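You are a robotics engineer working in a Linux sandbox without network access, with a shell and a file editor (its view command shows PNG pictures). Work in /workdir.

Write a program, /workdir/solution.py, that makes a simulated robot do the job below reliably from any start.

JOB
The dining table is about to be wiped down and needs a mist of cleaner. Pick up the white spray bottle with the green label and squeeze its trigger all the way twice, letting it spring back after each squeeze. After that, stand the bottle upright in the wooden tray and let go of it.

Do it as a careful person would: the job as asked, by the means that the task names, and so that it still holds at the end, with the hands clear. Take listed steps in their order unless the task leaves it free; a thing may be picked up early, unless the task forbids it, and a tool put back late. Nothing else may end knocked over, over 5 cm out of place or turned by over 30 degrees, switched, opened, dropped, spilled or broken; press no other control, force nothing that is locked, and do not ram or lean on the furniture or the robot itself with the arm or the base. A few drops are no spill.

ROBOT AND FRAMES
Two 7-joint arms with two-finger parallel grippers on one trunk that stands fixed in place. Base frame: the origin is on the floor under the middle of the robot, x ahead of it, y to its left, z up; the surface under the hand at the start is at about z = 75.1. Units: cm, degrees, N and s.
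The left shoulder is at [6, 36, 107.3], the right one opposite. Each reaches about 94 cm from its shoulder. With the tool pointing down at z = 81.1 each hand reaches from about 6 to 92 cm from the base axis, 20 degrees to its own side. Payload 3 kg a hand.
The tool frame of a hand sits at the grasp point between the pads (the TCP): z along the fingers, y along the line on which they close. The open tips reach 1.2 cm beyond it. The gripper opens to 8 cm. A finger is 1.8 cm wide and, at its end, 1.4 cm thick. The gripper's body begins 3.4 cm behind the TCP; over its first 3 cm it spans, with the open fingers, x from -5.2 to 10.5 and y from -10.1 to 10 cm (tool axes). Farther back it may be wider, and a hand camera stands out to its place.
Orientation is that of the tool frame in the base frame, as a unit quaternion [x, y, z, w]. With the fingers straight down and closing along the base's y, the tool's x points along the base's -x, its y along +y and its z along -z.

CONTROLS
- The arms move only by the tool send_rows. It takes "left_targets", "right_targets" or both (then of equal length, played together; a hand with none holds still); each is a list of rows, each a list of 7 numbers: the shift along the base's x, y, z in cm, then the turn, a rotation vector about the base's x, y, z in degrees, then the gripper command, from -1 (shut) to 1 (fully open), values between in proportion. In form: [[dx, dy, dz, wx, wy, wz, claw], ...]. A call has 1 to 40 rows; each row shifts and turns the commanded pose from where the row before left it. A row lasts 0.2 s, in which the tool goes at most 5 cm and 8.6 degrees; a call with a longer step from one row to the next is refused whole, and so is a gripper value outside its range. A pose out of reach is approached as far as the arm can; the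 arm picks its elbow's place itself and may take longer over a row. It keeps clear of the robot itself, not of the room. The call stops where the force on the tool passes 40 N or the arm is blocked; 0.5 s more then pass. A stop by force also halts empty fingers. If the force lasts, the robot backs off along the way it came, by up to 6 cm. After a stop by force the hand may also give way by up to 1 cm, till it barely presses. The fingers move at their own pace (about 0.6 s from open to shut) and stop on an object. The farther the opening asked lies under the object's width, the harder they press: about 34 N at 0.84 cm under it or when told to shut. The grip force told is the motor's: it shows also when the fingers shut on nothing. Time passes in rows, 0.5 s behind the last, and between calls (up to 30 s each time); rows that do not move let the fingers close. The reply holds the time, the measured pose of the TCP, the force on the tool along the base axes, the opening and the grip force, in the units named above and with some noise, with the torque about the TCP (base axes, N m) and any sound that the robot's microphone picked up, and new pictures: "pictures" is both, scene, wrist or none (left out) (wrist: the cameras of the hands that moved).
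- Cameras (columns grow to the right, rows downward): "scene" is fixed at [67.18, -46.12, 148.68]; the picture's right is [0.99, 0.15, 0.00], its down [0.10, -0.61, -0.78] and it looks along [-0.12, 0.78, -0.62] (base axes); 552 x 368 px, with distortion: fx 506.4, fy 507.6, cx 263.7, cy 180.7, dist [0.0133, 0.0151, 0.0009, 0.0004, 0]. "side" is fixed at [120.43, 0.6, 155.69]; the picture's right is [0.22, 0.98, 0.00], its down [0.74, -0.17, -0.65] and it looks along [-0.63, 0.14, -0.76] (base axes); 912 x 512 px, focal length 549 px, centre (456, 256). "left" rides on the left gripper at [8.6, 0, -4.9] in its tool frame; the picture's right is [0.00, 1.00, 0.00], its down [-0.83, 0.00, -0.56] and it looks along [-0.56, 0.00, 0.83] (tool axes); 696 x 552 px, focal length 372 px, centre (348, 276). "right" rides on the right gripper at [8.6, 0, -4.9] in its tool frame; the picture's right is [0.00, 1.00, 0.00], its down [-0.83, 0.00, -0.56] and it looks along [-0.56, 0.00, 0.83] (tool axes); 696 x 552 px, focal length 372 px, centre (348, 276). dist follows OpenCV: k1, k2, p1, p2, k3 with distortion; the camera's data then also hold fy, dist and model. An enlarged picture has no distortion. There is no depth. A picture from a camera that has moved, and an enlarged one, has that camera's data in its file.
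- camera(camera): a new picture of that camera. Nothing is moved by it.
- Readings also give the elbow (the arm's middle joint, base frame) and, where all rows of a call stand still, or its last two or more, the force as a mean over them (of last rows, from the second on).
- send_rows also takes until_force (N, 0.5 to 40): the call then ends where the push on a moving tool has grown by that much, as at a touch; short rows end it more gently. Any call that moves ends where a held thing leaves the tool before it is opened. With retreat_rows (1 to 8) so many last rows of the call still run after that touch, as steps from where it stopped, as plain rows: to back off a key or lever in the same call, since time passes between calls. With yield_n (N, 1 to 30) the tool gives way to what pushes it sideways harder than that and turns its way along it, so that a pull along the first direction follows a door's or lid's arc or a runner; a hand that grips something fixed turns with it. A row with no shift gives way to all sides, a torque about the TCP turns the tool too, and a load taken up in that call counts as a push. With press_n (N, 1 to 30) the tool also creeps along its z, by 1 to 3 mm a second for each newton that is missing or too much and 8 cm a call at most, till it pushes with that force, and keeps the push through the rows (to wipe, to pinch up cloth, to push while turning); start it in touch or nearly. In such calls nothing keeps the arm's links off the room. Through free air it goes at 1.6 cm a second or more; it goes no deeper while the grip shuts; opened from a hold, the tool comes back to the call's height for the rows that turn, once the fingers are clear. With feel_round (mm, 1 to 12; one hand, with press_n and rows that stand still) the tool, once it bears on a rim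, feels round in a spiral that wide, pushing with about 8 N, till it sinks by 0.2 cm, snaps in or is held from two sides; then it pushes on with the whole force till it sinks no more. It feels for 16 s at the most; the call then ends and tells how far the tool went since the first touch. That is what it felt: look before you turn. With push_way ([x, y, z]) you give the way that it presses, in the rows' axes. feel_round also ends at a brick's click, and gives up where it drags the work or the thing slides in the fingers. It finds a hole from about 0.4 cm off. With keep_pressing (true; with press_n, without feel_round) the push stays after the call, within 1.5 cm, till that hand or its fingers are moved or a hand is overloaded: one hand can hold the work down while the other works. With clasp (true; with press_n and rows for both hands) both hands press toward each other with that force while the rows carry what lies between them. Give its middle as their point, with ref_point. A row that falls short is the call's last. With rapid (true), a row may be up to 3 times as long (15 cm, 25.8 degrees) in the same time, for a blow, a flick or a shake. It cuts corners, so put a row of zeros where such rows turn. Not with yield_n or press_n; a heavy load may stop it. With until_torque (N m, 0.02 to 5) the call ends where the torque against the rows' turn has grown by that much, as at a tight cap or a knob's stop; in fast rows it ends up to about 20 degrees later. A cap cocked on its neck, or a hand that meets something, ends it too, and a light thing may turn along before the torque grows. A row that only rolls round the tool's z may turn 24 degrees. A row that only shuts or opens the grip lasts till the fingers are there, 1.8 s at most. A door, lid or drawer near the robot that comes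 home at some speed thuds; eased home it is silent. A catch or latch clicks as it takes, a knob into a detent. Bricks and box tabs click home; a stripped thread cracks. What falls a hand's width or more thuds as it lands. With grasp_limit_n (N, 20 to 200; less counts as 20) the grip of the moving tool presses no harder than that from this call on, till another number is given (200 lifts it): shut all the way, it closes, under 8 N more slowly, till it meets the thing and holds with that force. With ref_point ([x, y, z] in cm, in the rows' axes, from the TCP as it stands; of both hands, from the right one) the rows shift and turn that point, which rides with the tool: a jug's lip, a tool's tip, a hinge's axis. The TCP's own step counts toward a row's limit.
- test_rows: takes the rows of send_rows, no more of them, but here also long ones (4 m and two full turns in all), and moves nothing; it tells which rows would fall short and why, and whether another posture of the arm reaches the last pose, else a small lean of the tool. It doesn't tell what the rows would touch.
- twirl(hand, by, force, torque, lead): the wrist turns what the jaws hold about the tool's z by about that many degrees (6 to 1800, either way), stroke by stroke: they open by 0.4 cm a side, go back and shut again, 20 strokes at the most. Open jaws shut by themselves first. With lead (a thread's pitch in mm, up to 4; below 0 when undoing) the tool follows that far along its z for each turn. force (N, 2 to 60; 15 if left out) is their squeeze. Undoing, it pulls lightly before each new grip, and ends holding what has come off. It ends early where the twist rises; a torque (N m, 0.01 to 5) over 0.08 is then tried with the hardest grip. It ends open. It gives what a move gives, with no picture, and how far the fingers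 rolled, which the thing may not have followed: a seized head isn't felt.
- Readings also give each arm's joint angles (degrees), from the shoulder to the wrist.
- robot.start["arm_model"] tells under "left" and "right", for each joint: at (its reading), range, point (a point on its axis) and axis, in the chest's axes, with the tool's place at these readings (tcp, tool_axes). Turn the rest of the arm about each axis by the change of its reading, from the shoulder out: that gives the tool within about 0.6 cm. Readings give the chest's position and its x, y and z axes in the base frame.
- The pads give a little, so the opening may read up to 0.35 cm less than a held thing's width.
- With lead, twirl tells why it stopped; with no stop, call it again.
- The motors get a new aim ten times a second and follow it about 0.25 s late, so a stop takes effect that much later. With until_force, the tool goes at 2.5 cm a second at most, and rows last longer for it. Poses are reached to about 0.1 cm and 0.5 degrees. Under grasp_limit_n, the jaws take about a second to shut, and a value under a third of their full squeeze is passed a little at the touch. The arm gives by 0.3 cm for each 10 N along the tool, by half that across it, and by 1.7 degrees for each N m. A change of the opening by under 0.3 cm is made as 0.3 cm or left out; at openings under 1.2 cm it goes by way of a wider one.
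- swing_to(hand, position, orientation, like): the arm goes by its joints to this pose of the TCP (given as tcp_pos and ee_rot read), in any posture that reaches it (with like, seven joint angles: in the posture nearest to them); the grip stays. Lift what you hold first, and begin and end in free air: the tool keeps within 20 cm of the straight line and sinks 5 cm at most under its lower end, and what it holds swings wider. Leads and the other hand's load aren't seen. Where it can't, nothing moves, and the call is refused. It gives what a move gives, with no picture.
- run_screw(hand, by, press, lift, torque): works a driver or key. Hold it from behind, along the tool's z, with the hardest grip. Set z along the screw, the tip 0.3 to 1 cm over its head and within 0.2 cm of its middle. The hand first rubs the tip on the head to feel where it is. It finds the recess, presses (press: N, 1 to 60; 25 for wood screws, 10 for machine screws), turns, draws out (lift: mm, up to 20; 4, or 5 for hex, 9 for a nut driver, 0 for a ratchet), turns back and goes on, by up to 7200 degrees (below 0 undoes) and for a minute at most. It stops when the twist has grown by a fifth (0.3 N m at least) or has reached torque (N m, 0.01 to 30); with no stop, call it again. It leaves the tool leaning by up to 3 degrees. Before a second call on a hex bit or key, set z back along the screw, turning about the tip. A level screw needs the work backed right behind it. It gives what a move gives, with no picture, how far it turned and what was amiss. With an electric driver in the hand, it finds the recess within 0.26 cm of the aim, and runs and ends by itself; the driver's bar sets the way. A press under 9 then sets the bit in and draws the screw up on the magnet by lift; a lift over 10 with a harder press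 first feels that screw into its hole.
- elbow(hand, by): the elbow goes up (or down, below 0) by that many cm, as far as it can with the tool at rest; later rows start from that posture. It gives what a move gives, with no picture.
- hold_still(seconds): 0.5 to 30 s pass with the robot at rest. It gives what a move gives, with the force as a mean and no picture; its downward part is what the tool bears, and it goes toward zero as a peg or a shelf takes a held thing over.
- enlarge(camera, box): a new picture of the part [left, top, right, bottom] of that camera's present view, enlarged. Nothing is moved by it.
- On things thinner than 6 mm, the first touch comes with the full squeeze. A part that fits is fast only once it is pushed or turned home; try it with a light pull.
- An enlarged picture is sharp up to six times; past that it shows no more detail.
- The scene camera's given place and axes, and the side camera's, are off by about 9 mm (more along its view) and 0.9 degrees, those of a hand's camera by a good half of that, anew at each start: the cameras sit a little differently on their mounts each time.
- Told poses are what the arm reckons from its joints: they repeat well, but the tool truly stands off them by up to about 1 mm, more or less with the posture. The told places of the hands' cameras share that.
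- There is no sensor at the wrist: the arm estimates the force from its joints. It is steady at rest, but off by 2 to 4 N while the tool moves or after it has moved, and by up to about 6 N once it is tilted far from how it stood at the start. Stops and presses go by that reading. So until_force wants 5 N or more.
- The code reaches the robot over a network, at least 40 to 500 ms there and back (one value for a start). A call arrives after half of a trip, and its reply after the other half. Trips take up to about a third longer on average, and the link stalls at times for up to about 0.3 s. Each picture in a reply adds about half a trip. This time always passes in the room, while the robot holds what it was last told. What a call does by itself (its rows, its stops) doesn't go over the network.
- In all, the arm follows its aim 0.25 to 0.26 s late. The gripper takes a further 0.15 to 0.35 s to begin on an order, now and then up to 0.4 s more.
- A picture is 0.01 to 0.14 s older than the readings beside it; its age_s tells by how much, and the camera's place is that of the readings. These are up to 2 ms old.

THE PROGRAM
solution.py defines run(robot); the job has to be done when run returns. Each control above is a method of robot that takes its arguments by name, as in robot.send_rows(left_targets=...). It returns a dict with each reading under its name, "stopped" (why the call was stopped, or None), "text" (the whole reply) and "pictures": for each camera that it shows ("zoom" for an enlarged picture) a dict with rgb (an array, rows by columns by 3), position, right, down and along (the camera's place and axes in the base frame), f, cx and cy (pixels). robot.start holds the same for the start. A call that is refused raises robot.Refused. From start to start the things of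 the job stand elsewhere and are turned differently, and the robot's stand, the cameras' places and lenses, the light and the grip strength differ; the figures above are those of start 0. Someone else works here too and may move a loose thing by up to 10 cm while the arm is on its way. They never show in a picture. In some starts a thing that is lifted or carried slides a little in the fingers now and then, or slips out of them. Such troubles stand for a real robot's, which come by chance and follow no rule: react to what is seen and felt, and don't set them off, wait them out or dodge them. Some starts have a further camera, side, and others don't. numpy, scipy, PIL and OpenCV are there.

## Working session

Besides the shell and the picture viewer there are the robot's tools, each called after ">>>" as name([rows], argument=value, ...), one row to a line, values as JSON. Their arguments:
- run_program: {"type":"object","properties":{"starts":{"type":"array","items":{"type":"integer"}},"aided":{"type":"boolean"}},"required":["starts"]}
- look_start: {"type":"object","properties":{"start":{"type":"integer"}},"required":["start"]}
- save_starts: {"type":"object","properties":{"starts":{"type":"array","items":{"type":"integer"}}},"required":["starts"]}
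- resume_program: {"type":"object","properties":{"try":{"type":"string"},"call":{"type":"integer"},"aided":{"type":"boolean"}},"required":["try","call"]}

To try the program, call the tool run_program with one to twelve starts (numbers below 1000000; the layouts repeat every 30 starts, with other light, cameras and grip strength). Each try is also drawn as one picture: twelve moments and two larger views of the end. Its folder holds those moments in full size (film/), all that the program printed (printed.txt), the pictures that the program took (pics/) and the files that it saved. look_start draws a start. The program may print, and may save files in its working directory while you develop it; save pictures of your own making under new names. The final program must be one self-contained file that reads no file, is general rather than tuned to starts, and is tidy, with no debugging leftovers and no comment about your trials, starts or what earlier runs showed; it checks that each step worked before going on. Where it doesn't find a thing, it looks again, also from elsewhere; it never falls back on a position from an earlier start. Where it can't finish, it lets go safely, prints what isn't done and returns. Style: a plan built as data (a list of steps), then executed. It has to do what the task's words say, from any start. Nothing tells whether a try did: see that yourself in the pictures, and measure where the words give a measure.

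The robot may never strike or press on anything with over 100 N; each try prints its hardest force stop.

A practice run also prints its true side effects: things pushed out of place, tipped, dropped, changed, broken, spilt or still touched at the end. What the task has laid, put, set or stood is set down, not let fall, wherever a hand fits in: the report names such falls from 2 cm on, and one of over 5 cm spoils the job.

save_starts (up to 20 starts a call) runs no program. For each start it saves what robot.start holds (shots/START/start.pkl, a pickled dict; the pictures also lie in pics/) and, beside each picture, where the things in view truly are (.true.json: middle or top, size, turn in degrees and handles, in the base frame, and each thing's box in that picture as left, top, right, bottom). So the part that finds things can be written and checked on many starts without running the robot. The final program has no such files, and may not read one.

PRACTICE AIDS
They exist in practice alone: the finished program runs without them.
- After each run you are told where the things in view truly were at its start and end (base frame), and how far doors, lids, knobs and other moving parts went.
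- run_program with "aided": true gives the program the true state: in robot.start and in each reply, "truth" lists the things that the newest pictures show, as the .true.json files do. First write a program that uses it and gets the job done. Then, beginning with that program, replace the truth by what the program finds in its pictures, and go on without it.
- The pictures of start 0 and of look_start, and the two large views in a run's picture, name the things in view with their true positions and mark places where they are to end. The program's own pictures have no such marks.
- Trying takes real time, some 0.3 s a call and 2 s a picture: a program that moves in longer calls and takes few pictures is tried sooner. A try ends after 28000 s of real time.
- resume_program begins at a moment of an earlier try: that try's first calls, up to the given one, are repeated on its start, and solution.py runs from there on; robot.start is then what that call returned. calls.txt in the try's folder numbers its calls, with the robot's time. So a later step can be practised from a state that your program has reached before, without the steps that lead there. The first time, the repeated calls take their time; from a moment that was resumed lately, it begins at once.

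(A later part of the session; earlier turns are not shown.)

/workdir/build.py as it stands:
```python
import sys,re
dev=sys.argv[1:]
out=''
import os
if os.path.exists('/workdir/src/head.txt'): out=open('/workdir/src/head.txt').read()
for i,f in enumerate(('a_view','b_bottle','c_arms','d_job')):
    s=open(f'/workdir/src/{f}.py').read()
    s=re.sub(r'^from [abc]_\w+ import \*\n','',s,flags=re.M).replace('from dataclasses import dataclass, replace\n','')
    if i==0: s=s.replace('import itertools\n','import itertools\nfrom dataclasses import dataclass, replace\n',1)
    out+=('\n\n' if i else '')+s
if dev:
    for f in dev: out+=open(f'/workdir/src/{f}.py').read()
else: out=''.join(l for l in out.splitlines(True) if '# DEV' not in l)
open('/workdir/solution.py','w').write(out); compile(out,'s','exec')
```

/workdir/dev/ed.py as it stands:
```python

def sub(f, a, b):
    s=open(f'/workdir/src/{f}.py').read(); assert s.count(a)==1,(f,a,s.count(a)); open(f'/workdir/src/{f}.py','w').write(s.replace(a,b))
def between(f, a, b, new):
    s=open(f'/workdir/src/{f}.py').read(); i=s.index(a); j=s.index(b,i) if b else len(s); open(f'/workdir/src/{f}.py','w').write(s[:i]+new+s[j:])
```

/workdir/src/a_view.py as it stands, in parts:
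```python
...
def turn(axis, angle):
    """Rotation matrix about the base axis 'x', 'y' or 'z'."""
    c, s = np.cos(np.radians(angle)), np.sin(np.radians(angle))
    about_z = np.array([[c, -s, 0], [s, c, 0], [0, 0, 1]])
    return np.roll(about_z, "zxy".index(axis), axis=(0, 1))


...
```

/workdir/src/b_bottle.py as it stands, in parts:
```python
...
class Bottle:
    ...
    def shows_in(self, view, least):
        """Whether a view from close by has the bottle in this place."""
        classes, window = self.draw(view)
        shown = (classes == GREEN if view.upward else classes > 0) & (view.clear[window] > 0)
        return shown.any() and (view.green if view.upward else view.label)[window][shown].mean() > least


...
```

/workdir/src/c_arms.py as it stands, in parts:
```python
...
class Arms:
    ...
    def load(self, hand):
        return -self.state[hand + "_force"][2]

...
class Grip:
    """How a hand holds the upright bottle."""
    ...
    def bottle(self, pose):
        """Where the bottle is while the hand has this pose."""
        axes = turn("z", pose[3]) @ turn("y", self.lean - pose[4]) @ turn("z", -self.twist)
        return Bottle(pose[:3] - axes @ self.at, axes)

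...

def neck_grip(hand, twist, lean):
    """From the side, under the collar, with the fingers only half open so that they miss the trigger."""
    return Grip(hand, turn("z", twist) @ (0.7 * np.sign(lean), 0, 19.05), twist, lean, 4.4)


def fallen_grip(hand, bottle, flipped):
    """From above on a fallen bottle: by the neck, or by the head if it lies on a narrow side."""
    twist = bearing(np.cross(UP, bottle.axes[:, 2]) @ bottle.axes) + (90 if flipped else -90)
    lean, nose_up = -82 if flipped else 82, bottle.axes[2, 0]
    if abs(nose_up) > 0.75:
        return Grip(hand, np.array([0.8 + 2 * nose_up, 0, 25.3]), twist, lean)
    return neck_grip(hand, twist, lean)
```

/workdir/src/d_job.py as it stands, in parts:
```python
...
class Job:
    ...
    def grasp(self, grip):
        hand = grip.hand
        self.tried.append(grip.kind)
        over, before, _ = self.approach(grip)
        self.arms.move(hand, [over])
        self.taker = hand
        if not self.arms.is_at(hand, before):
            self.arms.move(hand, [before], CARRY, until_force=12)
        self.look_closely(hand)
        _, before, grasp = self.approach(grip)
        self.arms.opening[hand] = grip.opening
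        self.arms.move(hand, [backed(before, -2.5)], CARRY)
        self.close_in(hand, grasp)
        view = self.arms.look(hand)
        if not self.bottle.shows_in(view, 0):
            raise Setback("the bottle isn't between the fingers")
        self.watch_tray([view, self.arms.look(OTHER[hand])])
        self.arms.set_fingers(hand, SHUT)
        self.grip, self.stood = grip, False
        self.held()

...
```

View /tmp/a.png

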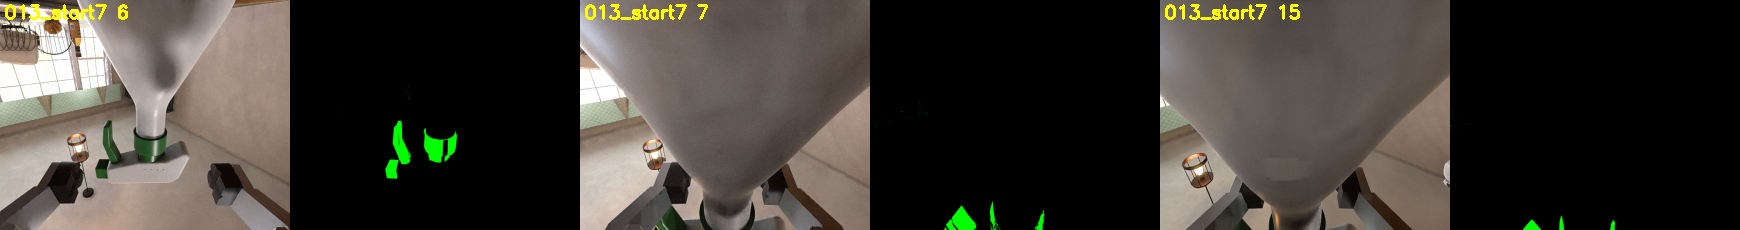

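```bash
cd /workdir; python3 - <<'E'
import sys; sys.path.insert(0,'dev')
from ed import *
sub('d_job','''        if not self.bottle.shows_in(view, 0):''','''        if not view.upward and not self.bottle.shows_in(view, 0):''')
sub('c_arms','''def neck_grip(hand, twist, lean):
    """From the side, under the collar, with the fingers only half open so that they miss the trigger."""
    return Grip(hand, turn("z", twist) @ (0.7 * np.sign(lean), 0, 19.05), twist, lean, 4.4)''','''def neck_grip(hand, twist, lean, depth=-0.1):
    """From the side, under the collar, with the fingers only half open so that they miss the trigger."""
    return Grip(hand, turn("z", twist) @ (depth * np.sign(lean), 0, 19.05), twist, lean, 4.4)''')
sub('c_arms','''    return neck_grip(hand, twist, lean)
''','''    return neck_grip(hand, twist, lean, 0.7)
''')
E
python3 build.py z_dev z_scn; python3 dev/lint.py
```

```text
unused time
unused json
```

>>> run_program(starts=[7], aided=true)

```text
start 7: the program ran to its end; ended at 286 s after 142 calls; force stops 0; side effects: none; picture: runs/014_start7/film.png
truly, at the start (base frame, cm): spray bottle middle [72.8, -0.6, 88.6], turned 128.0 degrees; spray bottle trigger middle [75.0, -3.5, 97.6], turned to -0.0 degrees (shut 0.0, open 20.0); wooden tray middle [65.8, 29.5, 78.2], turned -16.0 degrees
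truly, at the end (base frame, cm): spray bottle middle [65.0, 27.5, 89.5], turned -180.0 degrees; spray bottle trigger middle [68.7, 27.5, 98.5], turned to -0.0 degrees (shut 0.0, open 20.0); wooden tray middle [65.8, 29.5, 78.2], turned -16.0 degrees
truly, parts that move: spray bottle trigger turns from 0 (shut) to 20 (open) degrees: -0 at the start, -0 to 20 on the way, -0 at the end
E
Setback: the trigger did not come in all the way
Setback: the bottle isn't in the fingers
Done: the trigger was squeezed twice and the bottle stands in the tray.
```

```bash
cd /workdir; ./lg2 014_start7 150
```

```text
   8.6 l[62,42,123.9] n19 r[62,-37.9,123.9] n19 F [0,1,0] [1,0,-1] gap 8.01 8.01 g 0 0  B[72.8,-0.6,88.6] h-52 t0
< look_around None (Bottle(mid [72.61,-0.65,88.63] h-51.8 t0.0),Tray([65.7,29.4] 165),75.1,42.4,558)
> grasp (Grip(left [-0,-0.1,19.05] tw90 lean82.0))
   23.3 l[66.7,-5.2,117.2] n17 F [0,-2,1] [0,0,1] gap 8.01 8.01 g 0 0  B[72.8,-0.6,88.6] h-52 t0
   33.0 l[66.6,-5.3,95.2] n11 F [1,-1,1] [-0,1,0] gap 8.01 8.01 g 0 0  B[72.8,-0.6,88.6] h-52 t0
   35.1 l[68.6,-3.8,95] n3 F [0,-2,0] [-0,1,0] gap 4.41 8.01 g 0 0  B[72.8,-0.6,88.6] h-52 t0
   38.7 l[72.6,-0.6,94.2] n14 F [-0,-2,0] [0,1,-0] gap 4.41 8.01 g 0 0  B[72.8,-0.7,88.6] h-49 t0
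   41.9 l[72.6,-0.6,94.2] n1 F [-1,-2,0] [0,1,0] gap 2.97 8.01 g 36 0  B[72.8,-0.8,88.6] h-49 t0
   43.5 l[72.7,-0.7,97.8] n4 F [0,-2,-7] [1,0,1] gap 2.9 8.01 g 36 0  B[72.5,-1.3,91.5] h-49 t5
> carry ((5.1,[72,0,75.1],-51.6),3.7)
   45.0 l[71.9,-0.1,98] n3 F [2,-3,-6] [1,0,1] gap 2.9 8.01 g 36 0  B[71.7,-0.7,91.7] h-49 t5
> set_down ()
   46.8 l[71.9,-0.1,96.7] n5 F [2,-3,-7] [1,0,1] gap 2.9 8.01 g 36 0  B[71.7,-0.7,90.4] h-49 t5
   49.1 l[71.9,-0.1,95] n11 F [0,-2,-5] [1,1,0] gap 2.9 8.01 g 36 0  B[71.7,-0.7,88.7] h-49 t5 STOP 7 (left hand): force
   50.9 l[71.8,-0.1,95] n5 F [-0,-2,4] [1,1,0] gap 2.9 8.01 g 36 0  B[71.7,-0.7,88.7] h-49 t4
   53.2 l[71.8,-0.1,95] n1 F [-1,-2,-2] [1,1,0] gap 4.41 8.01 g 0 0  B[71.9,-1.1,88.7] h-49 t5
   56.9 l[66,-4.6,116.9] n14 F [1,-4,0] [1,1,0] gap 4.41 8.01 g 0 0  B[70.9,-1.5,88.6] h-47 t0
< look_around None (Bottle(mid [70.75,-1.45,88.63] h-47.3 t0.0),Tray([65.5,29.7] 165),75.1,42.4,558)
> grasp (Grip(left [0,0,25] tw0 lean0.0))
   70.3 l[70.8,-1.5,108.1] n15 F [-0,1,-0] [-1,0,0] gap 8.01 8.01 g 0 0  B[70.9,-1.5,88.6] h-47 t0
   72.5 l[70.8,-1.4,105.1] n4 F [-1,0,-1] [-0,0,-0] gap 8.01 8.01 g 0 0  B[70.9,-1.5,88.6] h-47 t0
   76.2 l[70.8,-1.5,100.2] n14 F [0,1,1] [0,-0,0] gap 8.01 8.01 g 0 0  B[70.9,-1.5,88.6] h-47 t0
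   79.0 l[70.8,-1.5,100.2] n1 F [0,1,1] [0,-0,1] gap 2.42 8.01 g 36 0  B[70.9,-1.5,88.6] h-47 t0
   80.6 l[70.8,-1.6,103.8] n4 F [-0,1,-8] [1,-0,1] gap 2.42 8.01 g 36 0  B[70.9,-1.5,92.2] h-47 t0
> carry ((5.4,[70,-2,75.1],0),5.5)
   83.7 l[70,-2,105.6] n11 F [0,1,-8] [0,-0,-0] gap 2.42 8.01 g 36 0  B[70.2,-2,94] h0 t0
> reach_for_trigger ()
   87.4 r[71.4,-9.6,101.7] n14 F [-0,1,-6] [2,2,-0] gap 2.42 8.01 g 36 0  B[70.2,-1.9,94.1] h0 t0
> measure_hang ()
< measure_hang Bottle(mid [70.21,-1.9,94.15] h-0.1 t0.2) Grip(left [-0.22,0,25.03] tw0 lean0.1)
   89.7 r[71.7,-5.6,101.9] n4 F [0,1,-7] [2,2,1] gap 2.42 8.01 g 36 0  B[70.2,-1.9,94.1] h0 t0
   92.5 r[71.7,-2.1,101.8] n10 F [0,1,-7] [1,1,1] gap 2.42 8.01 g 36 0  B[70.2,-2,94.1] h0 t0
> squeeze ()
   94.8 r[71.1,-2.1,101.8] n5 F [0,2,-7] [-1,2,0] gap 2.42 5.28 g 36 36  B[70.5,-1.9,94.1] h0 t1 trig 20.0 heard: click
> trigger_pull ()
< trigger_pull 20 
   97.3 r[71.8,-2.1,101.6] n5 F [-0,-0,4] [1,3,-12] gap 2.38 8.01 g 36 1  B[68.1,-2,92.8] h0 t14
> trigger_pull ()
< trigger_pull 2 
> squeeze ()
   100.1 r[71.4,-2.1,101.7] n5 F [-2,3,5] [2,0,-8] gap 2.38 6.33 g 36 36  B[68.1,-2.1,92.9] h0 t14 trig 0.8
   101.9 r[71.2,-2.2,101.7] n5 F [-8,2,5] [7,3,-7] gap 2.38 6.33 g 36 36  B[67.9,-2.2,92.9] h0 t15 trig 1.0
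< SETBACK squeeze the trigger did not come in all the way
   103.4 r[71.1,-2.1,101.7] n1 F [-6,1,4] [5,2,-11] gap 2.38 7.94 g 36 0  B[67.7,-2,92.9] h0 t16
   110.2 l[70,-2,102.7] n6 F [0,1,0] [2,1,1] gap 0.0 8.01 g 28 0  B[64.2,-2.1,88.8] h0 t3 STOP 5 (left hand): the held thing left the tool; the comman
   112.5 l[70.1,-1.9,100.7] n11 F [-1,2,-0] [0,1,1] gap 0.0 8.01 g 28 0  B[64.3,-2,88.8] h0 t3 STOP 7 (left hand): force
   114.3 l[70,-1.9,100.5] n5 F [1,-0,1] [-0,1,1] gap 0.0 8.01 g 28 0  B[64.2,-2,88.8] h0 t3
   116.0 l[70,-2,100.4] n1 F [1,-2,0] [0,1,1] gap 7.94 8.01 g 0 0  B[65.2,-3.3,88.6] h-17 t1
   117.8 l[69.9,-2,108.1] n5 F [0,1,1] [0,1,1] gap 7.94 8.01 g 0 0  B[65,-3.4,88.6] h-14 t0
< look_around None (Bottle(mid [64.72,-3.56,88.63] h-14.2 t0.0),Tray([65.5,29.7] 165),75.1,42.4,558)
> grasp (Grip(left [-0,0.1,19.05] tw-90 lean82.0))
   129.9 l[66.6,3.7,117.3] n14 F [-1,2,3] [0,1,1] gap 7.94 8.01 g 0 0  B[65,-3.4,88.6] h-14 t0
   139.8 l[66.6,3.8,95.2] n11 F [-0,3,3] [1,1,0] gap 7.94 8.01 g 0 0  B[65,-3.4,88.6] h-14 t0
   141.9 l[65.9,1.3,94.9] n3 F [-1,1,2] [1,1,0] gap 4.38 8.01 g 0 0  B[65,-3.4,88.6] h-14 t0
   145.3 l[64.7,-3.4,94.3] n13 F [-2,1,3] [0,0,1] gap 4.38 8.01 g 0 0  B[65.1,-3.4,88.6] h-16 t0
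   148.4 l[64.7,-3.4,94.3] n1 F [-3,1,3] [0,0,1] gap 3.01 8.01 g 36 0  B[65.1,-3.4,88.6] h-16 t0
   150.1 l[64.8,-3.4,97.9] n4 F [0,1,-6] [0,0,1] gap 3.01 8.01 g 36 0  B[65.1,-3.4,92.3] h-16 t0
> carry ((5.8,[70,2,75.1],-14.3),3.7)
   152.0 l[70,2.1,97.9] n5 F [-1,-0,1] [0,1,0] gap 0.0 8.01 g 27 0  B[66.9,-8.1,84] h-16 t60 STOP 5 (left hand): the held thing left the tool; the com
< SETBACK carry the bottle isn't in the fingers
   154.5 l[70,2,97.9] n1 F [-1,-0,1] [0,1,0] gap 4.38 8.01 g 0 0  B[65.6,-12.7,77.8] h-4 t91
   157.8 l[71.9,9.3,117.3] n12 F [-0,1,4] [0,0,0] gap 4.38 8.01 g 0 0  B[65.6,-12.7,77.8] h-4 t91
< look_around None (Bottle(mid [65.33,-12.81,78.01] h-3.5 t90.0),Tray([65.5,29.7] 165),75.1,42.4,558)
> grasp (Grip(right [-0,-0.7,19.05] tw90 lean-82.0))
   171.9 r[64.9,-19.3,92.1] n13 F [0,1,2] [0,0,1] gap 7.98 8.01 g 0 0  B[65.6,-12.7,77.8] h-4 t91
   175.7 r[65,-19.4,84.7] n5 F [-1,0,-0] [1,1,1] gap 7.98 8.01 g 0 0  B[65.6,-12.7,77.8] h-4 t91
   177.7 r[64.9,-19.1,82.3] n3 F [-0,1,0] [1,1,1] gap 7.98 4.41 g 0 0  B[65.6,-12.7,77.8] h-4 t91
   181.4 r[65,-18.3,77.3] n14 F [0,2,2] [-2,1,1] gap 7.98 4.38 g 0 0  B[65.7,-12.8,77.8] h-2 t91
   184.5 r[65,-18.4,77.3] n1 F [0,2,2] [0,-1,1] gap 7.98 2.97 g 0 36  B[65.6,-12.7,77.8] h-3 t91
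> stand_up (30)
   189.3 r[66.2,-5.4,94.6] n20 F [-0,1,2] [-1,-4,-6] gap 7.98 3.01 g 0 36  B[66.6,-5.7,89.1] h26 t12
> set_down ()
   191.2 r[66.2,-5.5,94.6] n5 F [-0,1,2] [-1,-3,-7] gap 7.98 3.01 g 0 36  B[66.5,-5.8,89] h26 t12
   192.8 r[66.2,-5.5,94.4] n7 F [-0,0,2] [-1,-3,-4] gap 7.98 3.01 g 0 36  B[66.5,-5.8,88.8] h26 t12 STOP 4 (right hand): force
   194.7 r[66.1,-5.4,94.4] n5 F [-0,0,2] [-2,-3,4] gap 7.98 3.01 g 0 36  B[66.5,-5.7,88.8] h26 t12
   197.0 r[66.2,-5.4,94.4] n1 F [-0,0,2] [-1,-4,-0] gap 7.98 4.41 g 0 0  B[67.4,-8.1,88.6] h24 t2
   200.6 r[62.8,1.2,117] n14 F [-0,0,2] [-1,-3,0] gap 7.98 4.41 g 0 0  B[67.6,-8.4,88.6] h25 t0
   203.4 l[52,43,127] n18 r[61.5,-1.8,119.8] n18 F [-0,3,1] [0,-3,0] gap 7.98 8.01 g 0 0  B[67.6,-8.4,88.6] h25 t0 right hand out of reach,approached 
   207.3 l[52.9,41.9,127.1] n17 r[61.4,-1.9,119.9] n17 F [-1,1,2] [-0,-2,0] gap 7.98 8.01 g 0 0  B[67.6,-8.4,88.6] h25 t0 right hand out of reach,appr
   217.0 l[57.9,6,130] n7 r[56.1,-44,130] n7 F [-1,2,2] [0,0,1] gap 7.98 8.01 g 0 0  B[67.6,-8.4,88.6] h25 t0
< look_around None (Bottle(mid [67.11,-8.58,88.63] h24.3 t0.0),Tray([65.4,29.5] 165),75.1,42.4,558)
> grasp (Grip(left [0,0,25] tw0 lean0.0))
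   232.5 l[67.1,-8.6,108] n16 F [-1,1,2] [0,1,1] gap 7.98 8.01 g 0 0  B[67.6,-8.4,88.6] h25 t0
   234.8 l[67.1,-8.6,105.2] n4 F [-0,0,1] [1,1,-0] gap 7.98 8.01 g 0 0  B[67.6,-8.4,88.6] h25 t0
   238.4 l[67.1,-8.6,100.2] n14 F [-2,1,1] [0,0,0] gap 7.98 8.01 g 0 0  B[67.6,-8.4,88.6] h25 t0
   241.2 l[67.1,-8.6,100.2] n1 F [-3,2,1] [0,0,0] gap 2.42 8.01 g 36 0  B[67.6,-8.4,88.6] h24 t0
   243.0 l[67.1,-8.6,103.8] n4 F [-0,1,-7] [0,0,-0] gap 2.42 8.01 g 36 0  B[67.6,-8.3,92.2] h24 t0
> carry ((6,[70,-2,75.1],0),5.5)
   245.3 l[70.1,-2,105.6] n7 F [-0,2,-8] [0,-0,0] gap 2.42 8.01 g 36 0  B[70.6,-2,94.1] h1 t0
> reach_for_trigger ()
   249.8 r[71.5,-9.8,101.9] n14 F [-1,1,-7] [2,1,-0] gap 2.42 8.01 g 36 0  B[70.6,-2,94.1] h0 t0
> measure_hang ()
< measure_hang Bottle(mid [70.67,-2.03,94.12] h0.0 t0.2) Grip(left [-0.6,0,25.03] tw0 lean0.1)
   252.1 r[72.1,-5.6,101.8] n4 F [-1,1,-7] [1,2,-0] gap 2.42 8.01 g 36 0  B[70.6,-2,94.1] h0 t0
   254.9 r[72.1,-2.3,101.8] n10 F [-1,2,-7] [1,1,1] gap 2.42 8.01 g 36 0  B[70.6,-2,94.1] h0 t0
> squeeze ()
   257.3 r[71.6,-2.2,101.8] n5 F [2,1,-7] [-2,2,-1] gap 2.42 5.28 g 36 36  B[71,-2,94.1] h0 t2 trig 20.0 heard: click
> trigger_pull ()
< trigger_pull 20 
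   259.8 r[72.3,-2.3,101.9] n5 F [-1,1,-7] [1,3,0] gap 2.42 7.98 g 36 0  B[70.7,-2,94] h0 t1
> trigger_pull ()
< trigger_pull -2 
> leave_trigger ()
> carry ((3.3,[64.8,27.5,76],0.1),3.7)
   269.6 l[64.2,27.5,104.8] n16 F [0,1,-6] [1,-0,1] gap 2.42 7.98 g 36 0  B[64.9,27.6,93.2] h0 t1
> set_down ()
   272.6 l[64.2,27.5,103.5] n5 F [0,-0,-6] [1,-0,1] gap 2.42 7.98 g 36 0  B[64.9,27.6,92] h0 t1
   275.4 l[64.2,27.5,101.1] n11 F [0,1,-5] [0,-0,1] gap 2.42 7.98 g 36 0  B[64.9,27.5,89.5] h0 t1 STOP 9 (left hand): force
   277.2 l[64.3,27.4,101.1] n5 F [1,1,2] [0,-0,1] gap 2.42 7.98 g 36 0  B[64.9,27.5,89.5] h0 t1
   280.1 l[64.2,27.4,101.1] n1 F [-1,1,0] [0,-0,1] gap 8.01 7.98 g 0 0  B[65,27.5,89.5] h0 t0
   282.0 l[64.3,27.5,108.2] n5 F [-2,2,1] [1,0,1] gap 8.01 7.98 g 0 0  B[65,27.5,89.5] h0 t0
< look_around None (Bottle(mid [64.64,27.33,89.53] h0.1 t0.0),Tray([65.5,29.7] 165),75.1,42.4,558)
```

```bash
cd /workdir; grep -E '^ +(197|200|203|207|21[0-9]|22[0-9])\.' runs/014_start7/log.txt | sed 's/F \[.*B\[/ B[/' | tr -d ' ' | cut -c1-260
```

```text
197.0send_r[66.2,-5.4,94.4]n1q[68,55,-34,82,-50,84,-54]B[67.4,-8.1,88.6]h24t2trig-0.0
200.6send_r[62.8,1.2,117.0]n14q[73,44,-35,69,-55,100,-72]B[67.6,-8.4,88.6]h25t0trig-0.0
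203.4send_l[52.0,43.0,127.0]n18q[-15,-17,5,108,3,87,-47]r[61.5,-1.8,119.8]n18q[58,61,-34,26,-39,127,-82]B[67.6,-8.4,88.6]h25t0trig-0.0righthandoutofreach,approachedasfarasthearmcan:row5(row5:thearmisstretc
207.3send_l[52.9,41.9,127.1]n17q[-15,-16,6,107,4,87,-45]r[61.4,-1.9,119.9]n17q[60,61,-41,28,-33,126,-83]B[67.6,-8.4,88.6]h25t0trig-0.0righthandoutofreach,approachedasfarasthearmcan:row1(row1:thearmisstretc
213.1send_l[42.0,18.0,136.0]n16q[-9,-10,27,82,12,125,22]r[41.9,-30.0,136.0]n16q[97,39,-127,85,24,135,-27]B[67.6,-8.4,88.6]h25t0trig-0.0
217.0send_l[57.9,6.0,130.0]n7q[10,28,36,47,-15,118,7]r[56.1,-44.0,130.0]n7q[65,30,-101,80,26,114,-20]B[67.6,-8.4,88.6]h25t0trig-0.0
222.1send_l[48.1,54.0,122.0]n13q[-22,-19,-8,118,18,81,-94]r[48.0,-54.0,122.0]n13q[101,25,-142,117,34,90,-109]B[67.6,-8.4,88.6]h25t0trig-0.0
227.0swingr[48.0,-54.0,122.0]n0q[2,-22,-28,119,10,80,-88]B[67.6,-8.4,88.6]h25t0trig-0.0
```

>>> run_program(starts=[0,1,8,34,10,12,45], aided=true)

```text
start 0: the program ran to its end; ended at 83 s after 46 calls; force stops 0; side effects: none; picture: runs/015_start0/film.png
truly, at the start (base frame, cm): spray bottle middle [56.7, 2.0, 88.6], turned 80.0 degrees; spray bottle trigger middle [56.0, -1.7, 97.6], turned to -0.0 degrees (shut 0.0, open 20.0); wooden tray middle [78.5, 28.9, 78.2], turned 90.0 degrees
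truly, at the end (base frame, cm): spray bottle middle [79.1, 27.1, 89.5], turned -180.0 degrees; spray bottle trigger middle [82.7, 27.1, 98.5], turned to -0.0 degrees (shut 0.0, open 20.0); wooden tray middle [78.5, 28.9, 78.2], turned 90.0 degrees
truly, parts that move: spray bottle trigger turns from 0 (shut) to 20 (open) degrees: -0 at the start, -0 to 20 on the way, -0 at the end
A
Done: the trigger was squeezed twice and the bottle stands in the tray.

start 1: the program ran to its end; ended at 149 s after 78 calls; force stops 1, the hardest at 40 N; side effects: none; picture: runs/015_start1/film.png
truly, at the start (base frame, cm): spray bottle middle [47.6, -21.2, 88.6], turned -175.0 degrees; spray bottle trigger middle [51.3, -20.9, 97.6], turned to -0.0 degrees (shut 0.0, open 20.0); wooden tray middle [65.6, 15.7, 78.2], turned 2.0 degrees; dirty fork middle [52.0, -48.0, 76.2], turned -8.0 degrees; used plate middle [53.5, -62.0, 76.1], turned -90.0 degrees
truly, at the end (base frame, cm): spray bottle middle [63.9, 16.9, 89.5], turned 147.0 degrees; spray bottle trigger middle [67.0, 14.9, 98.5], turned to -0.0 degrees (shut 0.0, open 20.0); wooden tray middle [65.6, 15.8, 78.2], turned 2.0 degrees
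truly, parts that move: spray bottle trigger turns from 0 (shut) to 20 (open) degrees: -0 at the start, -0 to 20 on the way, -0 at the end
D
Setback: toppled
Setback: the left hand was stopped short of the bottle
Done: the trigger was squeezed twice and the bottle stands in the tray.

start 8: the program ran to its end; ended at 88 s after 46 calls; force stops 0; side effects: none; picture: runs/015_start8/film.png
truly, at the start (base frame, cm): spray bottle middle [61.3, -13.2, 88.6], turned 175.0 degrees; spray bottle trigger middle [65.0, -13.6, 97.6], turned to -0.0 degrees (shut 0.0, open 20.0); wooden tray middle [60.6, 36.2, 78.2], turned 101.0 degrees
truly, at the end (base frame, cm): spray bottle middle [62.1, 35.1, 89.5], turned 180.0 degrees; spray bottle trigger middle [65.8, 35.1, 98.5], turned to -0.0 degrees (shut 0.0, open 20.0); wooden tray middle [60.6, 36.2, 78.2], turned 101.0 degrees
truly, parts that move: spray bottle trigger turns from 0 (shut) to 20 (open) degrees: -0 at the start, -0 to 20 on the way, -0 at the end
C
Done: the trigger was squeezed twice and the bottle stands in the tray.

start 34: the program ran to its end; ended at 107 s after 58 calls; force stops 0; side effects: none; picture: runs/015_start34/film.png
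truly, at the start (base frame, cm): spray bottle middle [49.6, -15.4, 88.6], turned -15.0 degrees; spray bottle trigger middle [46.0, -14.5, 97.6], turned to -0.0 degrees (shut 0.0, open 20.0); wooden tray middle [78.4, 30.0, 78.2], turned -96.0 degrees
truly, at the end (base frame, cm): spray bottle middle [78.6, 28.0, 89.5], turned -180.0 degrees; spray bottle trigger middle [82.2, 28.0, 98.5], turned to -0.0 degrees (shut 0.0, open 20.0); wooden tray middle [78.4, 30.0, 78.2], turned -96.0 degrees
truly, parts that move: spray bottle trigger turns from 0 (shut) to 20 (open) degrees: -0 at the start, -0 to 20 on the way, -0 at the end
B
Setback: the bottle is no longer where it was seen
Done: the trigger was squeezed twice and the bottle stands in the tray.

start 10: the program ran to its end; ended at 109 s after 69 calls; force stops 0; side effects: none; picture: runs/015_start10/film.png
truly, at the start (base frame, cm): spray bottle middle [53.3, -9.4, 88.6], turned -35.0 degrees; spray bottle trigger middle [50.3, -7.3, 97.6], turned to -0.0 degrees (shut 0.0, open 20.0); wooden tray middle [63.3, 15.7, 78.2], turned -178.0 degrees
truly, at the end (base frame, cm): spray bottle middle [63.8, 13.8, 89.5], turned -178.0 degrees; spray bottle trigger middle [67.5, 13.9, 98.5], turned to -0.0 degrees (shut 0.0, open 20.0); wooden tray middle [63.3, 15.7, 78.2], turned -178.0 degrees
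truly, parts that move: spray bottle trigger turns from 0 (shut) to 20 (open) degrees: -0 at the start, -0 to 20 on the way, -0 at the end
F
Setback: over rim
Done: the trigger was squeezed twice and the bottle stands in the tray.

start 12: the program ran to its end; ended at 131 s after 74 calls; force stops 0; side effects: none; picture: runs/015_start12/film.png
truly, at the start (base frame, cm): spray bottle middle [54.3, -13.8, 88.6], turned -128.0 degrees; spray bottle trigger middle [56.5, -10.9, 97.6], turned to -0.0 degrees (shut 0.0, open 20.0); wooden tray middle [68.1, 26.0, 78.2], turned -90.0 degrees
truly, at the end (base frame, cm): spray bottle middle [68.2, 23.8, 89.5], turned 180.0 degrees; spray bottle trigger middle [71.8, 23.8, 98.5], turned to -0.0 degrees (shut 0.0, open 20.0); wooden tray middle [68.1, 26.0, 78.2], turned -90.0 degrees
truly, parts that move: spray bottle trigger turns from 0 (shut) to 20 (open) degrees: -0 at the start, -0 to 20 on the way, -0 at the end
G
Setback: the bottle isn't in the fingers
Done: the trigger was squeezed twice and the bottle stands in the tray.

start 45: the program ran to its end; ended at 382 s after 230 calls; force stops 0; side effects: spray tipped; picture: runs/015_start45/film.png
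truly, at the start (base frame, cm): spray bottle middle [63.6, -14.9, 88.6], turned -71.0 degrees; spray bottle trigger middle [62.4, -11.4, 97.6], turned to -0.0 degrees (shut 0.0, open 20.0); wooden tray middle [58.5, 30.8, 78.2], turned -62.0 degrees
truly, at the end (base frame, cm): spray bottle middle [57.2, 14.1, 80.2], turned 174.0 degrees; spray bottle trigger middle [60.0, 4.8, 81.0], turned to -0.0 degrees (shut 0.0, open 20.0); wooden tray middle [58.5, 30.3, 78.2], turned -62.0 degrees
truly, parts that move: spray bottle trigger turns from 0 (shut) to 20 (open) degrees: -0 at the start, -0 to 20 on the way, -0 at the end
H
Setback: toppled
Setback: the left hand was stopped short of the bottle
Setback: the left hand was stopped short of the bottle
Setback: the left hand was stopped short of the bottle
Setback: the left hand was stopped short of the bottle
Setback: the left hand was stopped short of the bottle
Setback: the left hand was stopped short of the bottle
Setback: the left hand was stopped short of the bottle
Setback: the left hand was stopped short of the bottle
Setback: the left hand was stopped short of the bottle
Setback: the left hand was stopped short of the bottle
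Setback: the left hand was stopped short of the bottle
Setback: the left hand was stopped short of the bottle
Setback: the left hand was stopped short of the bottle
Not done: standing the bottle in the tray.
```

```bash
cd /workdir; ./lg2 015_start45 150 | sed -n '/leave_trigger/,$p' | head -42; ./lg 015_start45 | grep '> grasp'; echo; ./lg2 015_start1 150 | sed -n '/leave_trigger/,$p' | sed -n '7,30p'; ls runs/015_start45/film | tail -4
```

```text
> leave_trigger ()
> carry ((5,[61.6,21.1,76],0.2),3.7)
   57.2 r[61.8,21,105] n15 F [-0,1,1] [-0,0,-7] gap 7.98 2.4 g 0 32  B[62.1,21,93.3] h0 t2
   59.1 r[61.8,21,103.8] n5 F [0,1,1] [0,2,-5] gap 7.98 2.4 g 0 32  B[62.1,21.1,92.1] h0 t2
   61.5 r[61.8,21.1,101.4] n11 F [0,1,1] [0,-0,-4] gap 7.98 2.4 g 0 32  B[62.1,21.1,89.6] h0 t2 STOP 9 (right hand): force
   63.1 r[61.7,21,101.4] n5 F [0,1,1] [2,1,4] gap 7.98 2.4 g 0 32  B[62,21.1,89.6] h0 t2
   65.5 r[61.7,21,101.4] n1 F [0,1,1] [2,1,1] gap 7.98 4.0 g 0 0  B[62.4,21,89.5] h0 t0
   67.8 r[61.8,11,101.1] n9 F [0,1,1] [-0,2,0] gap 7.98 4.01 g 0 0  B[62.4,15.5,89.3] h1 t24
   69.6 r[59.8,11.1,109.8] n6 F [1,2,1] [2,2,-1] gap 7.98 4.0 g 0 0  B[57.2,14.7,80.2] h-6 t84
< look_around None (Bottle(mid [56.85,14.81,80.34] h-5.3 t84.1),Tray([58.6,30.5] 118),75.1,41.4,708)
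> grasp (Grip(left [-0.03,-0.7,19.05] tw-93 lean82.0))
   81.0 l[56.3,8.9,91.3] n14 F [-2,1,0] [1,1,2] gap 7.98 8.0 g 0 0  B[57.1,14.7,80.2] h-6 t84
   83.0 l[56.2,9,87.7] n4 F [0,-1,1] [1,2,2] gap 7.98 8.0 g 0 0  B[57.1,14.7,80.2] h-6 t84
   84.4 l[56.3,9.1,85.2] n3 F [1,0,2] [1,2,2] gap 4.38 8.0 g 0 0  B[57.1,14.7,80.2] h-6 t84
   87.8 l[56.4,9.2,80.8] n14 F [-1,1,6] [1,2,2] gap 4.38 8.0 g 0 0  B[57.1,14.6,80.2] h-5 t84 STOP 14 (left hand): force
   89.2 l[56.3,9.2,80.8] n4 F [0,0,1] [-0,2,1] gap 4.38 8.0 g 0 0  B[57.1,14.6,80.2] h-5 t84 STOP 4 (left hand): force
< SETBACK grasp the left hand was stopped short of the bottle
   92.4 l[56.3,8.9,108.3] n13 F [0,0,0] [-0,0,1] gap 4.38 8.0 g 0 0  B[57.1,14.6,80.2] h-5 t84
< look_around None (Bottle(mid [56.81,14.73,80.36] h-5.1 t84.8),Tray([58.8,30.3] 118),75.1,41.4,708)
> grasp (Grip(left [-0.05,-0.7,19.05] tw-94 lean82.0))
   104.5 l[56.2,8.7,91.3] n14 F [-1,1,2] [0,1,2] gap 7.98 8.0 g 0 0  B[57.1,14.6,80.2] h-5 t84
   106.6 l[56.3,8.9,87.7] n4 F [-1,-2,1] [1,1,2] gap 7.98 8.0 g 0 0  B[57.1,14.6,80.2] h-5 t84
   108.0 l[56.3,8.9,85.2] n3 F [0,-0,1] [0,1,2] gap 4.38 8.0 g 0 0  B[57.1,14.6,80.2] h-5 t84
   111.3 l[56.3,9,80.8] n14 F [1,-0,1] [1,1,2] gap 4.38 8.0 g 0 0  B[57.1,14.6,80.2] h-6 t84 STOP 14 (left hand): force
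   112.6 l[56.3,9.1,80.8] n4 F [0,-0,1] [0,2,2] gap 4.38 8.0 g 0 0  B[57.1,14.6,80.2] h-6 t84 STOP 4 (left hand): force
< SETBACK grasp the left hand was stopped short of the bottle
   115.8 l[56.2,8.7,108.4] n13 F [-1,-0,-0] [2,1,0] gap 4.38 8.0 g 0 0  B[57.1,14.6,80.2] h-5 t84
< look_around None (Bottle(mid [56.87,14.75,80.16] h-4.9 t84.5),Tray([58.4,30.4] 118),75.1,41.4,708)
> grasp (Grip(left [-0.05,-0.7,19.05] tw-94 lean82.0))
   128.0 l[56.4,8.8,91.4] n14 F [1,1,1] [0,1,1] gap 7.98 8.0 g 0 0  B[57.1,14.6,80.2] h-5 t84
   130.1 l[56.3,9,87.5] n4 F [-1,-1,1] [0,2,1] gap 7.98 8.0 g 0 0  B[57.1,14.6,80.2] h-5 t84
   131.5 l[56.3,8.9,85] n3 F [-1,0,1] [1,2,1] gap 4.38 8.0 g 0 0  B[57.1,14.6,80.2] h-5 t84
   134.7 l[56.3,9.1,80.8] n14 F [0,1,1] [0,1,2] gap 4.38 8.0 g 0 0  B[57.1,14.5,80.2] h-5 t84 STOP 13 (left hand): force
   135.9 l[56.3,9.1,80.8] n4 F [-0,0,0] [0,1,2] gap 4.38 8.0 g 0 0  B[57.1,14.5,80.2] h-5 t84 STOP 3 (left hand): force
< SETBACK grasp the left hand was stopped short of the bottle
   139.0 l[56.2,8.8,108.3] n13 F [-1,0,-1] [1,1,1] gap 4.38 8.0 g 0 0  B[57.1,14.5,80.2] h-5 t84
< look_around None (Bottle(mid [56.85,14.6,80.26] h-4.9 t84.1),Tray([58.5,30.3] 118),75.1,41.4,708)
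> grasp (Grip(left [-0.06,-0.7,19.05] tw-95 lean82.0))
   150.7 l[56.3,8.7,91.3] n14 F [-1,1,0] [1,2,2] gap 7.98 8.0 g 0 0  B[57.1,14.5,80.2] h-5 t84
   152.8 l[56.3,8.9,87.6] n4 F [-1,0,0] [0,2,2] gap 7.98 8.0 g 0 0  B[57.1,14.5,80.2] h-5 t84
   154.1 l[56.3,8.8,85.1] n3 F [-1,-1,1] [0,2,2] gap 4.38 8.0 g 0 0  B[57.1,14.5,80.2] h-5 t84
   157.4 l[56.4,9,80.8] n14 F [1,0,0] [1,2,1] gap 4.38 8.0 g 0 0  B[57.1,14.4,80.2] h-5 t84 STOP 14 (left hand): force
> grasp (Grip(right [0,0,25.33] tw0 lean15.0))
> grasp (Grip(left [-0.03,-0.7,19.05] tw-93 lean82.0))
> grasp (Grip(left [-0.05,-0.7,19.05] tw-94 lean82.0))
> grasp (Grip(left [-0.05,-0.7,19.05] tw-94 lean82.0))
> grasp (Grip(left [-0.06,-0.7,19.05] tw-95 lean82.0))
> grasp (Grip(left [-0.05,-0.7,19.05] tw-94 lean82.0))
> grasp (Grip(left [-0.02,-0.7,19.05] tw-92 lean82.0))
> grasp (Grip(left [-0.01,-0.7,19.05] tw-91 lean82.0))
> grasp (Grip(left [-0.01,-0.7,19.05] tw-91 lean82.0))
> grasp (Grip(left [-0.02,-0.7,19.05] tw-92 lean82.0))
> grasp (Grip(left [-0.02,-0.7,19.05] tw-91 lean82.0))
> grasp (Grip(left [-0.02,-0.7,19.05] tw-91 lean82.0))
> grasp (Grip(left [-0.02,-0.7,19.05] tw-92 lean82.0))
> grasp (Grip(left [-0.02,-0.7,19.05] tw-92 lean82.0))

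   72.1 r[61.4,13.6,101.3] n1 F [-0,-1,1] [0,1,0] gap 7.97 4.01 g 0 0  B[63.1,13.7,89.5] h0 t1
   74.2 r[61.2,21.1,100.9] n9 F [-1,0,1] [0,0,1] gap 7.97 4.01 g 0 0  B[63.1,17.9,89.5] h0 t18 right hand out of reach,approached as far as the arm ca
   75.5 r[61.2,21,102.6] n5 F [-1,0,0] [1,-0,1] gap 7.97 4.01 g 0 1  B[63.1,17.8,89.6] h0 t18 right hand out of reach,approached as far as the arm can
< look_around None (Bottle(mid [63.91,24.33,80.65] h-4.1 t84.4),Tray([65.7,16] 2),75.1,45.6,676)
> grasp (Grip(left [0.01,0.7,19.05] tw89 lean82.0))
   90.1 l[64.3,30.3,91.4] n21 F [-0,-1,0] [1,0,0] gap 7.97 7.99 g 0 0  B[64,24.2,80.3] h-4 t83
   92.3 l[64.4,30.2,87.9] n4 F [0,0,2] [0,0,1] gap 7.97 7.99 g 0 0  B[64,24.2,80.3] h-4 t83
   94.3 l[64.3,30.1,85.5] n3 F [1,-1,0] [0,0,1] gap 4.37 7.99 g 0 0  B[64,24.2,80.3] h-4 t83
   97.8 l[64.3,29.8,80.8] n14 F [0,-1,-0] [0,1,2] gap 4.37 7.99 g 0 0  B[64.1,24.2,80.3] h-4 t84 stops so far: 1,the hardest at 40 N STOP 14 (left han
   99.2 l[64.4,30,80.8] n3 F [-1,-1,1] [1,1,1] gap 4.37 7.99 g 0 0  B[64.2,24.1,80.3] h-5 t83 stops so far: 1,the hardest at 40 N STOP 3 (left hand): 
< SETBACK grasp the left hand was stopped short of the bottle
   102.5 l[64.4,30.2,108.3] n13 F [-1,-2,-1] [1,-0,2] gap 4.37 7.99 g 0 0  B[64.1,24.1,80.3] h-5 t83 stops so far: 1,the hardest at 40 N
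< look_around None (Bottle(mid [64,24.12,80.69] h-5.1 t84.2),Tray([65.7,15.7] 1),75.1,45.6,676)
> grasp (Grip(left [0.01,0.7,19.05] tw89 lean82.0))
   117.5 l[64.5,30,91.2] n21 F [-1,-0,2] [-0,1,0] gap 7.97 7.99 g 0 0  B[64.1,24.1,80.3] h-5 t83 stops so far: 1,the hardest at 40 N
   119.7 l[64.6,30.1,88.1] n4 F [-1,1,3] [0,0,1] gap 7.97 7.99 g 0 0  B[64.1,24.1,80.3] h-5 t83 stops so far: 1,the hardest at 40 N
   121.5 l[64.5,29.8,85.6] n3 F [-0,0,0] [0,1,1] gap 4.37 7.99 g 0 0  B[64.1,24.1,80.3] h-5 t83 stops so far: 1,the hardest at 40 N
   125.1 l[64.5,29.6,80.8] n14 F [-1,-1,7] [1,0,1] gap 4.39 7.99 g 1 0  B[64.1,24.2,80.3] h-5 t83 stops so far: 1,the hardest at 40 N
   127.9 l[64.6,29.7,80.8] n1 F [0,-1,6] [1,1,1] gap 3.02 7.99 g 38 0  B[64.3,24.1,80.3] h-6 t83 stops so far: 1,the hardest at 40 N
> stand_up (-30)
   132.5 l[63.7,16.8,95.2] n19 F [3,-3,-6] [1,2,2] gap 3.0 7.99 g 38 0  B[63.9,16.7,89.6] h-33 t1 stops so far: 1,the hardest at 40 N
> set_down ()
   134.2 l[63.7,16.8,95.2] n5 F [3,-4,-5] [1,2,2] gap 3.0 7.99 g 38 0  B[63.9,16.7,89.5] h-33 t1 stops so far: 1,the hardest at 40 N
   135.7 l[63.7,16.8,95.2] n6 F [3,-4,-3] [1,1,-1] gap 3.0 7.99 g 38 0  B[63.9,16.7,89.5] h-33 t1 stops so far: 1,the hardest at 40 N STOP 3 (left han
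08_215s.png
09_268s.png
10_316s.png
11_382s.png
```

```bash
cd /workdir; python3 - <<'E'
import glob,re,numpy as np
Q={'l':[],'r':[]}
for f in glob.glob('runs/01[01]_*/log.txt'):
    for l in open(f):
        m=re.findall(r' ([lr])\[\S+ \S+ (\S+)\] n\d+ q(\[.*?\])',l)
        if len(m)==2:
            for h,z,q in m: Q[h].append(eval(q))
for h in Q:
    a=np.array(Q[h]); print(h,len(a)); print(np.percentile(a,[0,2,50,98,100],axis=0).round())
import pickle
S=[pickle.load(open(f,'rb')) for f in glob.glob('shots/*/start.pkl')]
for h in ('left','right'):
    a=np.array([s[h+'_joint angles'] for s in S]); print(a.min(0),a.max(0))
E
```

```text
l 148
[[-110.  -33. -144.   70.  -10.   79. -107.]
 [ -35.  -22.  -99.   72.   -6.   79.  -92.]
 [  -3.    5.    0.   75.   -1.  110.   -6.]
 [  71.   21.   45.  119.   30.  120.   62.]
 [ 140.   33.   95.  119.   33.  130.   62.]]
r 148
[[-29. -32. -48.  56.  -9.  79. -96.]
 [-23. -24. -39.  56.  -7.  79. -95.]
 [  3.  13.   4.  76.   2. 105.  14.]
 [ 29.  20.  36. 119.  32. 122.  68.]
 [ 54.  21.  43. 119.  33. 126.  69.]]
[ -9.6 -26.6  -2.2  83.   -1.1  61.3 -11. ] [ 31.6  15.9   9.6 139.    4.2  81.2  39.6]
[ -0.5 -32.9  -0.7  90.7  -1.4  62.3  -0.3] [ 32.   15.    9.  144.3   3.2  77.4  38.2]
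```

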